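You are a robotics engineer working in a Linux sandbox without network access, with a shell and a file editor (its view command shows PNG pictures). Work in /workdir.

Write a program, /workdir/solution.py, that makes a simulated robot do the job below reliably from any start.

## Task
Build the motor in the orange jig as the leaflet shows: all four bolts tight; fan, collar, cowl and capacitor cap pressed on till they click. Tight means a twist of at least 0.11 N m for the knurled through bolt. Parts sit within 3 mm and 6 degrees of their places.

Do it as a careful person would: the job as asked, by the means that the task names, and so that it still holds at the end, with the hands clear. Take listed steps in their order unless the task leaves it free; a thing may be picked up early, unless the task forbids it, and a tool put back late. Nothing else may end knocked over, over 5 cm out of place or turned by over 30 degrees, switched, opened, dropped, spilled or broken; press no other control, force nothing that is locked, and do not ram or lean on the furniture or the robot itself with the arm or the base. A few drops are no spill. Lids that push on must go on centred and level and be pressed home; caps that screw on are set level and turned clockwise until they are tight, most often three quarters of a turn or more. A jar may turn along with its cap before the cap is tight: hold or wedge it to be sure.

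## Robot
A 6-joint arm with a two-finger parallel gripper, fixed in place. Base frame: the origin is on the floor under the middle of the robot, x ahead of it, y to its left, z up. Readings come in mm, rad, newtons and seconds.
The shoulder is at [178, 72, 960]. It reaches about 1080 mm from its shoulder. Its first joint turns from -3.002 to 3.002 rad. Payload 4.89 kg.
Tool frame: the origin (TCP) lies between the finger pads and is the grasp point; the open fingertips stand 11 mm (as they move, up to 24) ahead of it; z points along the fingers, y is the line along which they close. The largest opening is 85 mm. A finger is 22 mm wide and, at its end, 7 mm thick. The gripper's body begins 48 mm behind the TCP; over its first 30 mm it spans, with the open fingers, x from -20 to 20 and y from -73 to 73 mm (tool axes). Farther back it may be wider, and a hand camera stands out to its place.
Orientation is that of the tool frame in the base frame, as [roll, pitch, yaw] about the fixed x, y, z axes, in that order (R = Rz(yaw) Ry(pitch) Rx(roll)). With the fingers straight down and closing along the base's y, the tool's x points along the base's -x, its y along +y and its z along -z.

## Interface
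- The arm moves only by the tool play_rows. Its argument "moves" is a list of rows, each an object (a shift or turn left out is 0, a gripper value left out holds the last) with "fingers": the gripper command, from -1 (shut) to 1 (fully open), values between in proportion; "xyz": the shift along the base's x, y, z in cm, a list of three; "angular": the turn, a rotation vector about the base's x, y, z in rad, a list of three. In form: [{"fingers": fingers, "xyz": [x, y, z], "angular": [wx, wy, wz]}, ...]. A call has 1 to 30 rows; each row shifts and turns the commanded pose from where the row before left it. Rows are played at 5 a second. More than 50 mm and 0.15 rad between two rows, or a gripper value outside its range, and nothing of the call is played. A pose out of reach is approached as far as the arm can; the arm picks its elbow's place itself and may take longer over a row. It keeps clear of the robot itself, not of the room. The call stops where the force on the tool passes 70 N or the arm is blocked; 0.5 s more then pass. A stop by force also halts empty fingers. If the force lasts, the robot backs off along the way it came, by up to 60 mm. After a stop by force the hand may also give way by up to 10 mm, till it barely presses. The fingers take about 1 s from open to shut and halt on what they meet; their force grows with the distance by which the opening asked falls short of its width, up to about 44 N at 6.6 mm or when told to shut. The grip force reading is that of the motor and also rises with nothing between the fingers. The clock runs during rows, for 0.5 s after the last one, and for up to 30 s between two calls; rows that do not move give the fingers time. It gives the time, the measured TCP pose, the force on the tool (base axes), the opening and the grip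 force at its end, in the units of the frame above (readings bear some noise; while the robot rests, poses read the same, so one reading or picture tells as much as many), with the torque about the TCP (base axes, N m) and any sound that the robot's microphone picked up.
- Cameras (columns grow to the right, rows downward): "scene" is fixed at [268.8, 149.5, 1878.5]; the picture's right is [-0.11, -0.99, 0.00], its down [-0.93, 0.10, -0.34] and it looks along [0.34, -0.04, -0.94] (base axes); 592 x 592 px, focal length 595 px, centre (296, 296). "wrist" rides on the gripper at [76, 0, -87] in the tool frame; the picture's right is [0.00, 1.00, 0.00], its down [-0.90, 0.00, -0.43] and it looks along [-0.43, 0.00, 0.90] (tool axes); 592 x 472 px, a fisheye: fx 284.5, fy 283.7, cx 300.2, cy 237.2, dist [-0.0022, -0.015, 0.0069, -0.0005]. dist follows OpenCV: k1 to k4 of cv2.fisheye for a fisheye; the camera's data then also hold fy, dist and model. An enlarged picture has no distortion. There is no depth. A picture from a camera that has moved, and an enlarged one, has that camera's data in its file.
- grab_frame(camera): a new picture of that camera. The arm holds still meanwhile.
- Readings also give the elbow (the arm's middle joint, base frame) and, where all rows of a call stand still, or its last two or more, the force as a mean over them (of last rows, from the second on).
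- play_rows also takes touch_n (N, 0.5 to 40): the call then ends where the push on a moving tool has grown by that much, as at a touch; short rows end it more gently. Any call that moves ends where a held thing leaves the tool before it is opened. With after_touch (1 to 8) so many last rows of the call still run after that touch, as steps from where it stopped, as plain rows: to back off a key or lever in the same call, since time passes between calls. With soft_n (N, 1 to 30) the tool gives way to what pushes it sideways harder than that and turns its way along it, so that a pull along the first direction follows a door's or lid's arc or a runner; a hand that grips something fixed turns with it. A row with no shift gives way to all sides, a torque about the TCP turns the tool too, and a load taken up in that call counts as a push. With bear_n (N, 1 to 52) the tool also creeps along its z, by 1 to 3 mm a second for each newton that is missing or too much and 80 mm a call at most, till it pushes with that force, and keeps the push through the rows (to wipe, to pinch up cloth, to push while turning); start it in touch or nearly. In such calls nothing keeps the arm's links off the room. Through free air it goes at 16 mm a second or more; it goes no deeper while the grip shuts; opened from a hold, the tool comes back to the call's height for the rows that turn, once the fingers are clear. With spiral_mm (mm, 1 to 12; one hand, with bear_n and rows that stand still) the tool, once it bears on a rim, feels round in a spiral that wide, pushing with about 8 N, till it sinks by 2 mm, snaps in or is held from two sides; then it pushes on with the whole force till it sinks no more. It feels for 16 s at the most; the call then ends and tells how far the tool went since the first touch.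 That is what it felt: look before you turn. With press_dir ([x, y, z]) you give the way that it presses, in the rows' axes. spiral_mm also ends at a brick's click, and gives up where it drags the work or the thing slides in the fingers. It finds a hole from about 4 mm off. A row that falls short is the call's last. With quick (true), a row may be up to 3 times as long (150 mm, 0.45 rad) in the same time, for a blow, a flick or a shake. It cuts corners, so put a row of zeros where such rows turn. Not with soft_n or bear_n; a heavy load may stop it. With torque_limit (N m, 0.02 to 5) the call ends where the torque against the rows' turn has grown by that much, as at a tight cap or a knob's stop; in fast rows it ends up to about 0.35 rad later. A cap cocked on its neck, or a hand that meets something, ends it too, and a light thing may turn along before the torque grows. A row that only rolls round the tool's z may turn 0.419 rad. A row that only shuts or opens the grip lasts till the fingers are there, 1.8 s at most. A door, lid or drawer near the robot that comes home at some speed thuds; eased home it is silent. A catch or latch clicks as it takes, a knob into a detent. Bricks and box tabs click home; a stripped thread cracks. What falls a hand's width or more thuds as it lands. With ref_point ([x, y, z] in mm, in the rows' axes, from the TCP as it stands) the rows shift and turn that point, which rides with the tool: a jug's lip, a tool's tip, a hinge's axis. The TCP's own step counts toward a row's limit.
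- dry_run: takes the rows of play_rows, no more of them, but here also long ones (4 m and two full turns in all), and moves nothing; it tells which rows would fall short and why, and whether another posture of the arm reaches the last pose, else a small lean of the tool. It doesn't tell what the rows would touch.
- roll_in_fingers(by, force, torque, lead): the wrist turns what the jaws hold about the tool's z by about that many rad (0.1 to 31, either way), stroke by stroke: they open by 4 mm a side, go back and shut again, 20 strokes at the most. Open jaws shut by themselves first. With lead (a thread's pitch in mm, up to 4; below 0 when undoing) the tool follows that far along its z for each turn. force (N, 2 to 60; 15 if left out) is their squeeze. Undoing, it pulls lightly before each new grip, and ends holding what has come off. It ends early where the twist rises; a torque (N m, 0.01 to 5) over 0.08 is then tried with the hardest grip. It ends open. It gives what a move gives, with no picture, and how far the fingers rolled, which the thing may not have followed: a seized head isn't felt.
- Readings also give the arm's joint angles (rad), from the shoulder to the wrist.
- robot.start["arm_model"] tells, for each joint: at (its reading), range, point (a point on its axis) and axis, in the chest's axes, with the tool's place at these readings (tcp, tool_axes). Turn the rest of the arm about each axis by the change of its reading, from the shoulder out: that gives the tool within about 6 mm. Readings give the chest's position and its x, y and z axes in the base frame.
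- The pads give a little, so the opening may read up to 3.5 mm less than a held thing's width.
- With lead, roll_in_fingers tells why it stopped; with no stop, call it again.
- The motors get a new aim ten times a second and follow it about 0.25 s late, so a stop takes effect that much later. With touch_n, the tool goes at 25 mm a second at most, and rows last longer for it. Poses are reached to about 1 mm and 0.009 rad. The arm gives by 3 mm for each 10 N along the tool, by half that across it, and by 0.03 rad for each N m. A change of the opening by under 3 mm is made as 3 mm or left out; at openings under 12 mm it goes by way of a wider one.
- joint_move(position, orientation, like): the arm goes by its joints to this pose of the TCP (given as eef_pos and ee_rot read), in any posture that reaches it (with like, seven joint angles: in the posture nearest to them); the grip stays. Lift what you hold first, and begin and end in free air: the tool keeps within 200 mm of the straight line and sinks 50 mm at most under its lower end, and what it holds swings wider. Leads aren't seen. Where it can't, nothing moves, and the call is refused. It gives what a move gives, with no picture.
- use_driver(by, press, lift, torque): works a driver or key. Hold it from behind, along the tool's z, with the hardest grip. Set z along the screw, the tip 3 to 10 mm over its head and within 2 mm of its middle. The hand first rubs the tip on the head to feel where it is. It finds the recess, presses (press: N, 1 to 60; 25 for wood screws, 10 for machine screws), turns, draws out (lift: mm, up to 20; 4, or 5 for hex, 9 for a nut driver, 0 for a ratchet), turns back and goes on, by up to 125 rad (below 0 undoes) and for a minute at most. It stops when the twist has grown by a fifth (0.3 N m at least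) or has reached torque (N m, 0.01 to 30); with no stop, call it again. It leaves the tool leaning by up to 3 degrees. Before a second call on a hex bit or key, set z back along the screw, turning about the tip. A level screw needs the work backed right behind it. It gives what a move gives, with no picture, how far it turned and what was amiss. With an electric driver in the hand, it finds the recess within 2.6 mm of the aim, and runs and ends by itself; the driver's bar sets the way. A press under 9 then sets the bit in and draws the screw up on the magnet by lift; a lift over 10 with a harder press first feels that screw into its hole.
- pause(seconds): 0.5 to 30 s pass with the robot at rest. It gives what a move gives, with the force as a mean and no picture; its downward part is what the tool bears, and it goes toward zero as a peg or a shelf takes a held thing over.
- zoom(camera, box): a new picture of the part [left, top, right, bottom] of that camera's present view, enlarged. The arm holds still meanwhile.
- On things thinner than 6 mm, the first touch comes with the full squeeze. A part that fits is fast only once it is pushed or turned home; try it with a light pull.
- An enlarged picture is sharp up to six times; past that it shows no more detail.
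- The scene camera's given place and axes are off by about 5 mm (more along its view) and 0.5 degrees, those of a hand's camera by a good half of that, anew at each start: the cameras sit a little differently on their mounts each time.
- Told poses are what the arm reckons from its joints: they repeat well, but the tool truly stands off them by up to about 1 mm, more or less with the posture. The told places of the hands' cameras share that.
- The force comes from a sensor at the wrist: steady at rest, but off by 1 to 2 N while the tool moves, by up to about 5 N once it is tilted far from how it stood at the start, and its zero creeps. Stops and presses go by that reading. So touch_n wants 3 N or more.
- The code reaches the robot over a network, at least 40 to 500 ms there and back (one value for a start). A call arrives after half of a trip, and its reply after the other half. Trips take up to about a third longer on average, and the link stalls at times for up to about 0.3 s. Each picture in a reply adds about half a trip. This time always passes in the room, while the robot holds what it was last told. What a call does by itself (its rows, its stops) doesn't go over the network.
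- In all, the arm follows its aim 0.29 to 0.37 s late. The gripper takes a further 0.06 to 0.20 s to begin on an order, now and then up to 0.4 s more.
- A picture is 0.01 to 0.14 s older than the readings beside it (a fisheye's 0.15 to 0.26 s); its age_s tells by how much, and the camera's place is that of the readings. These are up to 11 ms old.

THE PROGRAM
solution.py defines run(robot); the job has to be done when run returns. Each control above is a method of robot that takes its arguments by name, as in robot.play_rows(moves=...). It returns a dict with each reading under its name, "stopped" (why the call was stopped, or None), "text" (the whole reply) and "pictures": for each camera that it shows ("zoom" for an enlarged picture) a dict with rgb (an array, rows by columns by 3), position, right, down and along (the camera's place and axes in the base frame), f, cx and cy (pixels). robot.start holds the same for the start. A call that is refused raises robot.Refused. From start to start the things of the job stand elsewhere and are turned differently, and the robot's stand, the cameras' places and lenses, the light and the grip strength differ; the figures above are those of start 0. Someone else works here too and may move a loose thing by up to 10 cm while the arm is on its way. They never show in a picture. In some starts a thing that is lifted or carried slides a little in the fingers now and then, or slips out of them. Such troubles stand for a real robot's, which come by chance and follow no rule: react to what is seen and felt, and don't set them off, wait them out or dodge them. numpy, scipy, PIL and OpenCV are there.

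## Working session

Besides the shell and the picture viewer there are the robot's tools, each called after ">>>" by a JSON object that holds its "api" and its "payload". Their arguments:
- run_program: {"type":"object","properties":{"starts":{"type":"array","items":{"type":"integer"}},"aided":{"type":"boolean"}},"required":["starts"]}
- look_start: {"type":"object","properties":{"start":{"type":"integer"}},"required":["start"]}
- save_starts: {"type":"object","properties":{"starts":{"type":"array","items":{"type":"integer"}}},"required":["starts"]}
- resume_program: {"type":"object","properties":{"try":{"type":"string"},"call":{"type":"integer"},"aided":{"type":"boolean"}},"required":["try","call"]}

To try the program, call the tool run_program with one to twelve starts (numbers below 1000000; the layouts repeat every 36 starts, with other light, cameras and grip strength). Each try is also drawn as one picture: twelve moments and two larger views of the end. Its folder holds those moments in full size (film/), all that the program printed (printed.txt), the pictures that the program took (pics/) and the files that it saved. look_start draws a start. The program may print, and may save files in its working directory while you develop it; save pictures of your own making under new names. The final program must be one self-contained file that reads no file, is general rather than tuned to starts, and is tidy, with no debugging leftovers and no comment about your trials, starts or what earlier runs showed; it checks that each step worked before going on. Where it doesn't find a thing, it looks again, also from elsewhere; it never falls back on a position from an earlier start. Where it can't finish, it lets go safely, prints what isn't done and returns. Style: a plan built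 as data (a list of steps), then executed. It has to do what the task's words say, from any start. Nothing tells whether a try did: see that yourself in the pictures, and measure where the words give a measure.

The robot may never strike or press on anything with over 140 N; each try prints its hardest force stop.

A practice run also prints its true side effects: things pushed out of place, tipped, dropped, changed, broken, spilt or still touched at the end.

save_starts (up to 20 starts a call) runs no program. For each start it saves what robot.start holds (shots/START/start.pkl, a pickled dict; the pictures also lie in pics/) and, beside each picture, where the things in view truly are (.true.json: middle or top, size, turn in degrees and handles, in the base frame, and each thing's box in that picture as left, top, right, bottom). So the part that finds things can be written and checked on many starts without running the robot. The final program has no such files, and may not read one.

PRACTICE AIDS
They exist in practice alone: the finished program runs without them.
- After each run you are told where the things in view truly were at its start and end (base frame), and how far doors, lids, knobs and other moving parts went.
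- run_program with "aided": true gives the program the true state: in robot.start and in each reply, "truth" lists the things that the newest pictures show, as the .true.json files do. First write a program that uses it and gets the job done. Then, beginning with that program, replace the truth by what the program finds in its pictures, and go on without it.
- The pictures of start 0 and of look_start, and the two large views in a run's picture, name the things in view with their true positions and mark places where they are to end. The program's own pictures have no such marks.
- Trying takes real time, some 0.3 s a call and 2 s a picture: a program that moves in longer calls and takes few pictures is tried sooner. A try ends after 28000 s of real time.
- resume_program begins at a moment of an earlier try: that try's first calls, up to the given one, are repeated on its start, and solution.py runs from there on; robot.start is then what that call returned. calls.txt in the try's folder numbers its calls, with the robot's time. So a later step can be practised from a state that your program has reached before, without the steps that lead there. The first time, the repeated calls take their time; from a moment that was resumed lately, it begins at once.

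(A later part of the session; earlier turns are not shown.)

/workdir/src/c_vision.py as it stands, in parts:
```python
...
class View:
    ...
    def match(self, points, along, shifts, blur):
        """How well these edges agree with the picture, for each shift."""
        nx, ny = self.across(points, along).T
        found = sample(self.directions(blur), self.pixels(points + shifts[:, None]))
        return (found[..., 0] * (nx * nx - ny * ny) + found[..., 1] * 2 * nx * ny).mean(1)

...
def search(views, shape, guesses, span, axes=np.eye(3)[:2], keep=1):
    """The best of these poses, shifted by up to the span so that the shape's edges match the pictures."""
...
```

View /tmp/m.png

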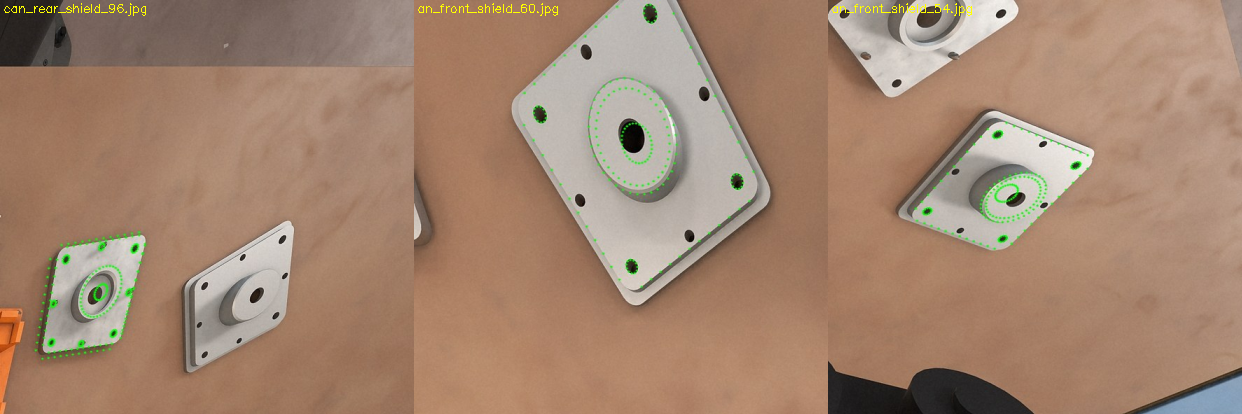

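```bash
cd /workdir && cat > t30.py <<'E'
import glob,re,numpy as np
n=0;tries=0;holds=0
for f in sorted(glob.glob('runs/0[23][0-9]_start*/log.txt')):
    if int(f[5:8])<27: continue
    L=open(f).read().split('\n'); tries+=1; holds+=sum(l.startswith('   grasp') or l.startswith('   aside') for l in L)
    jig=None
    for i,l in enumerate(L):
        m=re.match(r'\s+calibrated \[.*?\] \[(.*?)\]',l)
        if m: jig=np.array(m[1].split(),float)
        if 'slipped out' in l and 'left the tool' in L[i-1] and 'on purpose' not in L[i-1]:
            p=np.array(re.search(r'\[(.*?)\] F',L[i-1])[1].split(),float)
            k=i-2
            while not re.search(r'\[(.*?)\] F',L[k]): k-=1
            q=np.array(re.search(r'\[([-\d. ]*?)\] F',L[k])[1].split(),float)
            row=re.search(r'stopped in row (\d+)',L[i-1])
            print(f[5:-8].replace('_start','/'),l[3:].split(':')[0][:14],'row',row and row[1],'gone %.0f'%np.linalg.norm((p-q)[:2]),'left %.0f'%np.linalg.norm((p-jig)[:2]),'z %.0f'%(p[2]-jig[2])); n+=1
print(n,tries,holds)
E
python3 t30.py; f(){ grep -v '^      #\|hold-loose' | cut -c1-165 | awk '!s[$0]++'; }; awk '/^== capacitor at/,/^== capacitor cap/' runs/039_start113/log.txt | f; awk '/^== capacitor cap/,0' runs/039_start115/log.txt | f | head -48
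```

```text
029/1 cowl row 2 gone 1 left 1 z 199
029/11 front shield row 1 gone 0 left 154 z 51
032/10 rear shield row 2 gone 0 left 169 z 47
032/18 capacitor cap row 18 gone 265 left 121 z 106
036/5 front shield row 8 gone 139 left 249 z 49
036/5 sleeve row 4 gone 0 left 106 z 121
036/5 rear shield row 4 gone 1 left 116 z 129
036/5 bolt 1 row 5 gone 7 left 114 z 113
038/74 front shield row 2 gone 0 left 231 z 46
038/74 bolt 2 row 16 gone 235 left 95 z 188
038/81 stator row 23 gone 240 left 41 z 120
038/81 rear shield row 9 gone 164 left 237 z 47
038/82 rear shield row 2 gone 0 left 400 z 47
038/84 rotor upright  row 10 gone 140 left 154 z 71
038/84 bolt 2 row 20 gone 280 left 49 z 241
038/85 sleeve row 7 gone 49 left 103 z 134
038/87 front bearing row 5 gone 42 left 91 z 102
038/87 bolt 1 row 5 gone 0 left 234 z 161
039/111 bolt 4 row 10 gone 167 left 184 z 120
039/115 stator row 12 gone 99 left 94 z 110
039/115 fan row 8 gone 133 left 279 z 51
039/119 capacitor cap row 17 gone 194 left 118 z 140
039/126 capacitor cap row 15 gone 242 left 144 z 56
23 71 923
== capacitor at call 362, clock 1124.9, real 2538, cpu 69
   grasp capacitor 0.25 0 25
   #364 locate capacitor: moved [-0.38  0.33  0.11] [ 0. -0.  0.] share 0.85 at [711.9 423.6   0.1] ERR [-0.1  0.6  0.1] tilt 0
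   #366 locate capacitor: moved [-0.39 -0.28 -0.18] [-0.1 -0.   0. ] share 0.80 at [711.5 423.3  -0.1] ERR [-0.6  0.4 -0.1] tilt 0
   #370 hold capacitor: moved [0.08 0.23 0.09] [-0.  0.  0.] share 0.18 at [711.5 422.9  14.1] ERR [-1.5  1.  -0.9] tilt 2
!! capacitor: the capacitor is not seen in the fingers
   #374 hold capacitor: moved [ 1.56  1.75 -0.38] [ 1.1  0.2 -1. ] share 0.33 at [713.2 425.3  43.2] ERR [ 0.2  1.9 -1.8] tilt 2
   lowered -0.62 [-0.28 -0.01] [-1.1 -0.4  3.8]
   #382 scan capacitor: moved [ 0.24 -0.09 -0.01] [-0. -0. -0.] share 0.90 at [710.1 422.2  -0. ] ERR [ 0.1  0.2 -0. ] tilt 0
   #384 locate capacitor: moved [-0.25  0.2   0.05] [-0.  0. -0.] share 0.87 at [709.8 422.4   0. ] ERR [-0.2  0.4  0. ] tilt 0
   #386 locate capacitor: moved [ 0.1  -0.03  0.04] [-0.1  0.  -0. ] share 0.81 at [709.9 422.4   0.1] ERR [-0.1  0.4  0.1] tilt 0
   #390 hold capacitor: moved [0.63 1.15 0.06] [ 1.3  0.1 -1.2] share 0.32 at [711.  423.2  14. ] ERR [ 0.1  1.5 -1. ] tilt 2
   #392 hold capacitor: moved [ 0.95 -1.02  0.22] [-1.2 -0.2 -0.9] share 0.75 at [575.6 515.   89.9] ERR [-0.6  1.5 -1.1] tilt 1
   lowered -0.04 [-0.5   0.27] [-0.7  1.6  5. ]
   #398 locate capacitor: moved [-0.35  0.3  -0.15] [-0.1  0.   0. ] share 0.78 at [574.2 515.6  50.8] ERR [-0.8  0.7 -0.2] tilt 0
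== capacitor cap at call 398, clock 1191.1, real 2600, cpu 76
== capacitor cap at call 478, clock 1299.4, real 2910, cpu 104
   grasp cap -0.25 0 27
   #480 locate cap: moved [-0.06  0.44 -0.1 ] [-0.  0. -0.] share 0.87 at [559.1 494.9  -0.2] 
   #482 locate cap: moved [ 0.09 -0.29  0.03] [-0.  0. -0.] share 0.80 at [559.2 494.6  -0.2] 
   #488 hold cap: moved [-1.08 -0.29  2.96] [-0.1 -0.2 -0.1] share 0.54 at [558.5 493.9  16.8] 
   #490 hold cap: moved [-0.02 -0.18  0.01] [-0.1  0.1 -0.3] share 0.44 at [502.9 514.  121.9] 
   lowered 4.38 [-0.03  0.28] [-0.6 -0.2  1.5]
   #493 hold cap: moved [-0.17 -0.    0.03] [-0.1  0.1 -0.2] share 0.28 at [502.9 514.6 103.4] 
   lowered 4.62 [0.01 0.1 ] [-0.8 -0.1  2.6]
   lowered 4.52 [ 0.31 -0.74] [-0.8 -0.1  1.9]
   lowered 4.52 [0.57 0.83] [-1.4  0.1  1.8]
   #507 hold cap: moved [-0.03 -0.01 -0.03] [-0.1  0.1 -0.3] share 0.32 at [503.6 515.2 103.5] 
   lowered 4.31 [-1.22 -0.45] [-0.1 -0.2  2.3]
   lowered 9.78 [ 1.99 -0.66] [-0.6 -0.2  0.3]
   lowered 4.38 [-0.81  1.24] [-0.4 -1.   2. ]
   #521 hold cap: moved [-0.04  0.02  0.15] [-0.   0.  -0.1] share 0.40 at [502.3 515.6 103.5] 
   lowered 4.65 [ 0.09 -1.61] [-0.4  0.3  1.7]
   lowered 4.83 [1.22 0.93] [-0.9 -1.   1.5]
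   lowered 4.53 [-1.3  0.4] [ 0.2 -0.3  2.1]
   #535 hold cap: moved [-0.   -0.02 -0.05] [-0.   0.1 -0.1] share 0.32 at [501.8 514.7 103.5] 
   lowered 4.49 [-0.38 -1.58] [-0.3 -0.5  1.4]
   lowered 8.69 [0.4 2.5] [-0.5 -0.5 -0.1]
   lowered 4.39 [-1.71 -0.9 ] [ 0.  -0.2  1.1]
   #545 hold cap: moved [-0.01 -0.01  0.01] [-0.1  0.1 -0.2] share 0.32 at [501.4 513.4 103.4] 
   lowered 9.21 [ 1.59 -2.11] [-0.4  0.   0.5]
!! capacitor cap: the cap does not go in
   #553 hold cap: moved [-0.86 -0.56 -0.14] [-3.9  5.9  0. ] share 0.57 at [558.7 494.4  43.4] 
   lowered 3.11 [-0.1   0.11] [0.4 0.5 0.5]
   #561 scan cap: moved [-0.53  0.3  -0.03] [-0.  0.  0.] share 0.91 at [560.4 496.4  -0. ] 
   grasp cap 0 4.5 27
   #563 locate cap: moved [-0.17 -0.41 -0.3 ] [-0.  0.  0.] share 0.85 at [560.2 496.   -0.3] 
   #565 locate cap: moved [0.07 0.12 0.18] [-0.   0.1 -0. ] share 0.82 at [560.3 496.1  -0.2] 
   #569 hold cap: moved [-1.08 -0.26  1.11] [-0.9  0.2  0. ] share 0.59 at [559.1 495.8  14.6] 
   #571 hold cap: moved [ 0.82 -0.4  -1.18] [ 0.2 -0.6 -0. ] share 0.78 at [504.5 514.9 120.3] 
   lowered 1.22 [ 0.02 -0.02] [ 0.6 -0.4  1. ]
   #576 locate cap: moved [ 0.66 -0.61  0.34] [ 0.  0. -0.] share 0.62 at [503.8 513.8  99.3] 
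   touched 1.08
   pressed 13 0.78 [-0.6 -1.  12.5]
   pressed 21 0.48 [-1.1 -0.6 19.9]
   pressed 29 -0.62 [-3.6 -1.8 28.7]
   #586 locate cap: moved [0.96 0.05 0.02] [ 0.  0. -0.] share 0.32 at [504.1 514.4  99. ] 
   FINAL [0. 0. 0.]
== hands clear at call 586, clock 1461.6, real 3252, cpu 111
!! The motor is built.
```

```bash
cd /workdir; ls; wc -l src/*
```

```text
__pycache__
ba0.py
ba1.py
build.py
colstat.py
data
dev.py
devrun.py
devsol.py
e40.py
e41.py
e42.py
ed.py
exp1.py
faults.json
geo.py
geo1.pkl
grip.pkl
he0.npy
lib0.py
mont.py
obs0.pkl
old
pics
refine.py
runs
rv.py
rz.py
s2.py
s3.py
s4.py
scan.py
shots
show.sh
sm.sh
solution.py
src
start0
t1.py
t10.py
t11.py
t12.py
t2.py
t20.py
t21.py
t22.py
t23.py
t24.py
t25.py
t26.py
t27.py
t28.py
t29.py
t3.py
t30.py
t4.py
t5.py
t6.py
t7.py
t8.py
t9.py
x1.py
x2.py
      0 src/__pycache__
    223 src/a_arm.py
    188 src/b_shapes.py
    250 src/c_vision.py
    171 src/d_bench.py
    112 src/e_finder.py
     31 src/f_eye.py
    334 src/g_hands.py
    204 src/h_scout.py
      5 src/head.txt
    258 src/i_job.py
   1776 total
```

```bash
cd /workdir; cat src/head.txt src/a_arm.py src/b_shapes.py
```

```text
"""Builds the fan motor in the orange jig, as the leaflet shows.

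The hand's camera finds every thing by its colours and measures it by fitting a model of its edges. PLAN lists the
steps; each checks its own outcome, and is tried again, with a new search for its part, if that is not right.
"""
from dataclasses import dataclass

import cv2
import numpy as np
from scipy.optimize import least_squares
from scipy.spatial.transform import Rotation

# ---------------------------------------------------------------- poses
# Lengths are in mm and angles in rad. A pose is a 4 x 4 matrix in the base frame.

UP = np.array([0.0, 0.0, 1.0])
FINGERS_DOWN = np.diag([-1.0, 1.0, -1.0])


class Trouble(Exception):
    """A step did not work out."""


class Dropped(Trouble):
    """What the fingers held has left them."""


def unit(v):
    return v / np.maximum(np.linalg.norm(v, axis=-1, keepdims=True), 1e-9)


def wrap(angle, period=2 * np.pi):
    return (angle + period / 2) % period - period / 2


def level(angle):
    """The horizontal unit vector with this bearing."""
    return np.array([np.cos(angle), np.sin(angle), 0.0])


def turn(vector):
    return Rotation.from_rotvec(vector).as_matrix()


def turn_vector(matrix):
    return Rotation.from_matrix(matrix).as_rotvec()


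def pose(place=(0, 0, 0), axes=np.eye(3)):
    result = np.eye(4)
    result[:3, :3], result[:3, 3] = axes, place
    return result


def upright(place, yaw=0.0):
    return pose(place, turn(yaw * UP))


def shifted(start, by):
    return pose(start[:3, 3] + by, start[:3, :3])


def apply(frame, points):
    return np.asarray(points, float) @ frame[:3, :3].T + frame[:3, 3]


def inverse(frame):
    return pose(-frame[:3, :3].T @ frame[:3, 3], frame[:3, :3].T)


def yaw_and_lean(axes):
    """Splits a turn into one about the vertical and the lean (a rotation vector) before it."""
    yaw = np.arctan2(axes[1, 0] - axes[0, 1], axes[0, 0] + axes[1, 1])
    return yaw, turn_vector(turn(-yaw * UP) @ axes)


def yaw_of(frame):
    return yaw_and_lean(frame[:3, :3])[0]


def lean_of(frame):
    return np.arccos(np.clip(frame[2, 2], -1, 1))


def hand_axes(heading, tilt=0.0):
    """Fingers down with the camera looking along the heading; a tilt swings the fingers that way."""
    return turn(heading * UP) @ turn([0, -tilt, 0]) @ FINGERS_DOWN


def heading_of(tool):
    return yaw_and_lean(tool[:3, :3] @ FINGERS_DOWN)[0]


# ---------------------------------------------------------------- the arm

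WRIST_BACK, WRIST_LINK, WRIST_ASIDE, ARM_REACH = 242.0, 100.0, 127.0, 805.0
MAX_ROLL = 2.85
FULL_OPENING = 85.0


def tip_ahead(opening):
    """How far the fingertips stand ahead of the TCP."""
    return np.interp(opening, [0, 12, 25, 42, 53, 64, 75, 85], [24, 24.2, 23.9, 22.3, 20.4, 17.8, 14.6, 11])


def finger_command(opening):
    return float(np.clip(2 * opening / FULL_OPENING - 1, -1, 1))


class Arm:
    """The robot's controls, with the newest readings."""

    def __init__(self, robot):
        self.robot = robot
        self.shoulder = np.array(robot.start["arm_model"]["point"][0]) + robot.start["chest position"]
        self.clicks, self.loaded = 0, False
        self.note(robot.start)

    def note(self, reply):
        self.reply = reply
        self.tool = pose(reply["eef_pos"], Rotation.from_euler("xyz", reply["ee_rot"]).as_matrix())
        self.force = np.array(reply["wrist_force"], float)
        self.opening = reply["width"]
        heard = reply.get("heard", "")
        self.clicks += ("snap" in heard or "click" in heard) - ("pop" in heard)
        return reply

    @property
    def place(self):
        return self.tool[:3, 3]

    def play(self, rows, **options):
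        """Plays the rows; returns why they were stopped, or None."""
        for first in range(0, len(rows), 30):
            reply = self.note(self.robot.play_rows(moves=rows[first:first + 30], **options))
            if self.loaded and "left the tool" in (reply["stopped"] or ""):
                raise Dropped("a part slipped out of the fingers")
            if reply["stopped"]:
                return reply["stopped"]
        return None

    def rest(self, seconds=0.5):
        self.note(self.robot.pause(seconds=seconds))

    def set_opening(self, opening):
        self.play([{"fingers": finger_command(opening)}])

    def wrist(self, tool):
        """The two wrist joints' centres and the axis of the arm's plane for a tool pose."""
        outer = tool[:3, 3] - WRIST_BACK * tool[:3, 2]
        x, y, _ = outer - self.shoulder
        bearing = np.arctan2(y, x) - np.arcsin(min(WRIST_ASIDE / np.hypot(x, y), 1))
        aside = level(bearing + np.pi / 2)
        return outer, outer - WRIST_LINK * unit(np.cross(tool[:3, 2], aside)), aside

    def roll(self, tool):
        """The last joint's angle for a tool pose."""
        outer, inner, aside = self.wrist(tool)
        ahead = unit(outer - inner)
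        return np.arctan2(ahead @ tool[:3, 1], -ahead @ tool[:3, 0])

    def reaches(self, tool):
        _, inner, aside = self.wrist(tool)
        stretch = np.linalg.norm(inner - WRIST_ASIDE * aside - self.shoulder)
        return 200 < stretch < ARM_REACH and abs(self.roll(tool)) < MAX_ROLL

    def way(self, goal, count, start=None):
        """Poses from the start to the goal, turning the way round that the last joint allows."""
        start = self.tool if start is None else start
        (h0, lean0), (h1, lean1) = (yaw_and_lean(t[:3, :3] @ FINGERS_DOWN) for t in (start, goal))
        b0, b1 = (np.arctan2(t[1, 3], t[0, 3]) for t in (start, goal))
        swing = self.roll(start) - self.roll(goal) + b1 - b0
        swing += wrap(h1 - h0 - swing)
        return [pose(start[:3, 3] * (1 - s) + goal[:3, 3] * s,
                     turn((h0 + s * swing) * UP) @ turn(lean0 * (1 - s) + lean1 * s) @ FINGERS_DOWN)
                for s in np.linspace(0, 1, count + 1)]

    @staticmethod
    def rows_through(poses, step, swing):
        """Rows that lead through these poses, evenly paced."""
        spins = [turn_vector(b[:3, :3] @ a[:3, :3].T) for a, b in zip(poses, poses[1:])]
        shifts = [b[:3, 3] - a[:3, 3] for a, b in zip(poses, poses[1:])]
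        costs = [max(np.linalg.norm(d) / step, np.linalg.norm(w) / swing, 1e-6) for d, w in zip(shifts, spins)]
        marks = np.r_[0, np.cumsum(costs)]
        rows, last = [], poses[0]
        for mark in np.linspace(0, marks[-1], int(np.ceil(marks[-1])) + 1)[1:]:
            k = min(np.searchsorted(marks, mark, "right") - 1, len(costs) - 1)
            s = (mark - marks[k]) / costs[k]
            here = pose(poses[k][:3, 3] + s * shifts[k], turn(s * spins[k]) @ poses[k][:3, :3])
            rows.append(row(here[:3, 3] - last[:3, 3], turn_vector(here[:3, :3] @ last[:3, :3].T)))
            last = here
        return rows

    def follow(self, legs, step=40.0, swing=0.14, opening=None):
        """Moves through free air along each list of poses, and comes to rest after each."""
        rows, last = [], self.tool
        for leg in legs:
            rows += self.rows_through([last, *leg], step, swing) + [row()]
            last = leg[-1]
        if opening is not None:
            rows[0]["fingers"] = finger_command(opening)
        stopped = self.play(rows)
        if stopped:
            raise Trouble("the arm was stopped on its way: " + stopped)

    def move(self, goal, **pace):
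        self.follow([self.way(goal, 12)[1:]], **pace)

    def trim(self, goal, within=0.55):
        """Closes the last millimetre sideways. The arm skips smaller steps, so it swings out and back."""
        for _ in range(3):
            miss = (goal[:3, 3] - self.place) * [1, 1, 0]
            if np.linalg.norm(miss) < within:
                return
            self.play([row(miss + 1.5 * unit(miss)), row(-1.5 * unit(miss)), row()])

    def feel(self, by, force=4.0, step=3.0, **options):
        """Shifts the tool in a straight line; returns whether a touch ended that early."""
        count = max(1, int(np.ceil(np.linalg.norm(by) / step)))
        return self.play([row(np.asarray(by) / count)] * count, touch_n=force, **options) is not None

    def shift(self, by, step=20.0):
        count = max(1, int(np.ceil(np.linalg.norm(by) / step)))
        return self.play([row(np.asarray(by) / count)] * count)


def row(shift=(0, 0, 0), spin=(0, 0, 0)):
    return {"xyz": [float(v) / 10 for v in shift], "angular": [float(v) for v in spin]}
from a_arm import *  # dev

# ---------------------------------------------------------------- the things' shapes
# Each has its origin under the middle of its foot, with z along its axis.


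def ring(z, radius, centre=(0, 0), arc=(0, 2 * np.pi), least=5):
    """Points and directions along a circular edge."""
    count = int(np.clip((arc[1] - arc[0]) * radius / 1.5, least, 36 * (arc[1] - arc[0]) / (2 * np.pi) + 1))
    a = arc[0] + (np.arange(count) + 0.5) / count * (arc[1] - arc[0])
    return np.stack([centre[0] + radius * np.cos(a), centre[1] + radius * np.sin(a), z + 0 * a,
                     -np.sin(a), np.cos(a), 0 * a], 1)


def line(start, end, count=10):
    start, end = np.array(start, float), np.array(end, float)
    return np.c_[np.linspace(start, end, count), np.tile(unit(end - start), (count, 1))]


def fourfold(*edges):
    edges = np.vstack(edges)
    return np.vstack([np.c_[edges[:, :3] @ r.T, edges[:, 3:] @ r.T]
                      for r in (turn(k * np.pi / 2 * UP) for k in range(4))])


def square(z, half, straight):
    return fourfold(line((half, -straight, z), (half, straight, z), 12))


def block(z0, z1, half_x, half_y, centre=(0, 0), corner=0.0):
    return [*centre, half_x, half_y, corner, z0, z1]


def drum(z0, z1, radius, centre=(0, 0)):
    return block(z0, z1, radius, radius, centre, radius)


def distance_to(solids, points):
    """Signed distance from points to the nearest of these blocks and drums."""
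    nearest = np.full(points.shape[:-1], np.inf)
    x, y, z = points[..., 0], points[..., 1], points[..., 2]
    for cx, cy, half_x, half_y, corner, z0, z1 in solids:
        dx, dy = np.abs(x - cx) - half_x + corner, np.abs(y - cy) - half_y + corner
        side = np.hypot(np.maximum(dx, 0), np.maximum(dy, 0)) + np.minimum(np.maximum(dx, dy), 0) - corner
        high = np.maximum(z0 - z, z - z1)
        nearest = np.minimum(nearest, np.hypot(np.maximum(side, 0), np.maximum(high, 0))
                             + np.minimum(np.maximum(side, high), 0))
    return nearest


class Shape:
    """edges: what a camera sees of it; solids: the room it takes; colours (z, radius from, to, colour): rings
    round its axis; flanks (radius, z0, z1): round sides seen in outline; period: the turn after which it looks
    the same (0 if it is round); toppled (z, radius, slope, colours): its thickest place, the slope of its axis
    and the colours round that place when it lies on its side."""

    def __init__(self, edges, solids, colours, flanks=(), period=0.0, toppled=None):
        self.edges, self.solids, self.flanks = np.vstack(edges), np.array(solids, float), flanks
        self.colours, self.period, self.toppled = colours, period, toppled
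        self.height = self.solids[:, 6].max()
        self.radius = max(np.hypot(abs(s[0]) + s[2] - s[4], abs(s[1]) + s[3] - s[4]) + s[4] for s in self.solids)
        self.slender = bool(self.height > 6 * self.radius)

    def outline(self, eye):
        """The edges that are seen from this point of the shape's own frame."""
        edges = [self.edges]
        for radius, z0, z1 in self.flanks:
            spread = np.arccos(min(radius / max(np.hypot(eye[0], eye[1]), 1e-6), 1))
            if np.hypot(eye[0], eye[1]) > 0.2 * abs(eye[2] - z1) and spread > 0.5:
                for side in (-spread, spread):
                    foot = radius * level(np.arctan2(eye[1], eye[0]) + side)
                    edges.append(line(foot + z0 * UP, foot + z1 * UP, int(np.clip((z1 - z0) / 2.5, 4, 16))))
        edges = np.vstack(edges)
        return edges[~hidden(self.solids, edges[:, :3], eye)]

    def hull(self):
        return np.vstack([surface(solid) for solid in self.solids])


def surface(solid):
    """Points on the surface of a block or drum."""
    cx, cy, half_x, half_y, corner, z0, z1 = solid
    a = np.arange(8) * np.pi / 4 + np.pi / 8
    rim = np.c_[cx + np.sign(np.cos(a)) * (half_x - corner) + corner * np.cos(a),
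                cy + np.sign(np.sin(a)) * (half_y - corner) + corner * np.sin(a)]
    rim = np.vstack([rim, (rim + np.roll(rim, 1, 0)) / 2]) if half_x > 25 else rim
    return np.vstack([np.c_[rim, np.full(len(rim), z)] for z in np.linspace(z0, z1, int((z1 - z0) / 25) + 2)])


def hidden(solids, points, eye):
    """Whether the solids stand between each point and the eye."""
    solids, rays = np.asarray(solids, float), unit(eye - points)
    low = np.r_[(solids[:, :2] - solids[:, 2:4]).min(0), solids[:, 5].min()]
    high = np.r_[(solids[:, :2] + solids[:, 2:4]).max(0), solids[:, 6].max()]
    crossings = np.sort([(corner - points) / (rays + 1e-9) for corner in (low, high)], 0)
    gone = np.maximum(crossings[0].max(1), 0) + 1.2
    leaves = np.minimum(crossings[1].min(1), np.linalg.norm(eye - points, axis=1))
    blocked = np.zeros(len(points), bool)
    for _ in range(14):
        going = np.flatnonzero((gone < leaves) & ~blocked)
        if not len(going):
            break
        room = distance_to(solids, points[going] + gone[going, None] * rays[going])
        blocked[going] = room < -0.15
        gone[going] += np.maximum(room, 0) + 1.5
    return blocked


QUARTER, LYING = np.pi / 2, 0.8
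BOLT_HOLES = [(33, 33), (-33, 33), (-33, -33), (33, -33)]
CUP = (63.0, 0.0)
RACK_SLOTS = [(54.0 + 32 * k, 0.0) for k in range(4)]

SHAPES = {
    "jig": Shape(
        [square(6, 64, 48), fourfold(*(line((x, s * 28, 41), (x, s * 40, 41), 4) for x in (45.5, 50) for s in (-1, 1)))],
        [block(0, 6, 64, 64, corner=4)]
        + [solid for i in (-1, 1) for j in (-1, 1) for solid in (
            block(0, 34, 12, 12, (38 * i, 38 * j)), drum(0, 10, 5, (58 * i, 58 * j)),
            block(0, 41, 3.8, 8, (46.2 * i, 34 * j)), block(0, 41, 8, 3.8, (34 * i, 46.2 * j)))],
        [(6, 30, 60, "orange"), (6, 88, 100, "not orange")], period=QUARTER),
    "rack": Shape(
        [ring(52, 5.4), square(52, 20, 17), *(line((25, y, 40), (160, y, 40), 36) for y in (-20, 20))],
        [block(0, 52, 20, 20), block(0, 40, 94, 20, (74, 0)), block(0, 6, 116, 11, (74, 0))],
        [(52, 0, 4, "dark"), (52, 7, 18, "wood")], period=2 * np.pi),
    "rest": Shape(
        [line((-18, y, 3), (18, y, 3)) for y in (-25, 25)] + [line((x, -23, 3), (x, 23, 3)) for x in (-20, 20)]
        + [line((s * 13.5, y, 14), (s * 17, y, 14), 3) for y in (-5, 5) for s in (-1, 1)],
        [block(0, 3, 20, 25), block(0, 14, 18, 5)], [(3, 13, 20, "wood"), (3, 33, 38, "not wood")], period=np.pi),
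    "leaflet": Shape(
        [line((0, -200, 0), (0, 200, 0), 30), line((163, -200, 260), (163, 200, 260), 30)]
        + [line((8, y, 13), (155, y, 247), 20) for y in (-210, 210)],
        [block(0, 26 * (k + 1), 163 - 16.3 * k, 210, (163, 0)) for k in range(10)], [], period=2 * np.pi),
    "front shield": Shape(
        [square(8, 42, 34), fourfold(ring(8, 2.8, (33, 33))), ring(18, 20), ring(18, 16.8), ring(13, 7)],
        [block(0, 8, 42, 42, corner=6), drum(0, 13, 20)] + [drum(0, 14, 2, 38 * level(k * QUARTER)[:2]) for k in range(4)],
        [(8, 24, 39, "pale"), (13, 0, 4, "not pale"), (8, 58, 66, "not pale")], period=QUARTER),
    "rear shield": Shape(
        [square(3.2, 46, 37), square(8, 42, 34), fourfold(ring(8, 3, (33, 33)), ring(8, 2.4, (38, 0))),
         ring(20, 5.95), ring(20, 19)],
        [block(0, 3.2, 46, 46, corner=7), block(0, 8, 42, 42, corner=6), drum(0, 20, 20)],
        [(8, 24, 39, "pale"), (20, 8, 17, "pale"), (20, 0, 4, "not pale"), (8, 62, 70, "not pale")], period=QUARTER),
    "stator": Shape(
        [square(68, 42, 34), fourfold(ring(68, 3, (33, 33))), ring(68, 34), ring(34, 15.5, CUP), ring(34, 14.3, CUP)],
        [block(0, 68, 42, 42, corner=6), drum(0, 34, 15.5, CUP), block(0, 53, 7, 22, (-49, 0))]
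        + [drum(0, 74, 2, 38 * level(k * QUARTER)[:2]) for k in range(4)],
        [(68, 35, 41, "teal"), (66, 0, 30, "not teal")], period=2 * np.pi),
    "cowl": Shape(
        [square(37.5, 45.5, 34), ring(56.5, 18),
         fourfold(*(ring(37.5, r, arc=(0.22, QUARTER - 0.22)) for r in (29.5, 32.8, 36, 39.3)))],
        [block(0, 37.5, 45.5, 45.5, corner=10), drum(0, 57.5, 18)],
        [(57.5, 0, 16, "teal"), (37.5, 40, 45, "teal"), (37.5, 62, 70, "not teal")], period=QUARTER),
    "fan": Shape(
        [ring(21.8, 4.1), ring(21.8, 10.05), ring(1.8, 34.05)], [drum(0, 1.8, 34), drum(0, 21.8, 10)],
        [(4, 14, 32, "pale"), (2, 37, 43, "not pale"), (21.8, 0, 3, "not pale")]),
    "rotor": Shape(
        [ring(z, r) for z, r in ((1.2, 3.7), (2.7, 4.7), (51, 17.3), (54, 20.3), (84.9, 20.4), (88, 17.4), (88, 4.7),
                                 (125.7, 4.6), (155.6, 3.95), (157.7, 2.65))],
        [drum(2.7, 125.7, 4.7), drum(54, 84.9, 20.3), drum(51, 88, 17.3), drum(1.2, 155.6, 3.8), drum(0, 157.7, 2.6)],
        [(88, 7, 16, "grey"), (70, 27, 33, "not grey")], [(4.75, 4, 48), (20.3, 55, 84), (4.7, 90, 123), (3.85, 128, 154)],
        toppled=(69, 20.4, 0.0, [(24, 0, 16, "grey"), (24, 31, 38, "not grey")])),
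    "bearing": Shape(
        [ring(9, r) for r in (5.9, 7.62, 11.76, 14.2)], [drum(0, 9, 15)],
        [(9, 8.4, 11, "red"), (9, 12.6, 14.2, "not red"), (9, 0, 6.6, "not red")]),
    "washer": Shape(
        [ring(2, 5.3), ring(2, 12), ring(0, 12)], [drum(0, 2, 12)],
        [(2, 6.1, 7.4, "red"), (2, 8, 11, "red"), (2, 14, 17, "not red"), (2, 0, 3, "not red")]),
    "sleeve": Shape(
        [ring(19, 5.9), ring(19, 8.02), ring(0, 8)], [drum(0, 19, 8)],
        [(19, 6, 7.8, "brass"), (19, 0, 4, "dark"), (19, 14, 18, "not brass")], [(8, 2, 17)],
        toppled=(9.5, 8, 0.0, [(8, 0, 7, "brass"), (8, 15, 19, "not brass")])),
    "collar": Shape(
        [ring(9, 4.92), ring(9, 8.52), ring(8.2, 4.1), ring(0, 8.5)], [drum(0, 9, 8.5)],
        [(9, 5, 7.8, "black"), (9, 0, 3.5, "dark"), (5, 12, 16, "not grey")], [(8.5, 1.5, 7.5)]),
    "cap": Shape(
        [ring(14.3, 12), ring(12.8, 13.5), ring(0, 13.5)], [drum(0, 12.8, 13.5), drum(0, 14.3, 12)],
        [(14.3, 0, 11, "black"), (7, 18, 22, "not grey")], [(13.5, 2, 11)]),
    "capacitor": Shape(
        [ring(55, 9.2), ring(53.5, 10.6), ring(48, 12.5), ring(42, 12.5), ring(34, 12.5), ring(0, 12.5)],
        [drum(0, 48, 12.5), drum(0, 53.5, 10.6), drum(0, 55, 9.2)],
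        [(55, 0, 8, "grey"), (55, 19, 23, "not grey")], [(12.5, 4, 46)],
        toppled=(24, 12.5, 0.0, [(12.5, 0, 9, "grey"), (12.5, 34, 40, "not grey")])),
    "bolt": Shape(
        [ring(93.1, 6.57), ring(92.1, 7.32), ring(80.8, 7.37), ring(14.2, 2.4, least=36), ring(0, 2.45, least=36)],
        [drum(0, 81, 2.3), drum(80.8, 92.1, 7.35), drum(80.8, 93.1, 6.55)],
        [(93.1, 0, 5.5, "grey")], [(2.45, 2, 13), (2.23, 16, 76), (7.45, 82, 91)],
        toppled=(86.5, 7.8, 0.062, [(8, 0, 5.5, "grey"), (8, 13, 17, "not grey")])),
}
```

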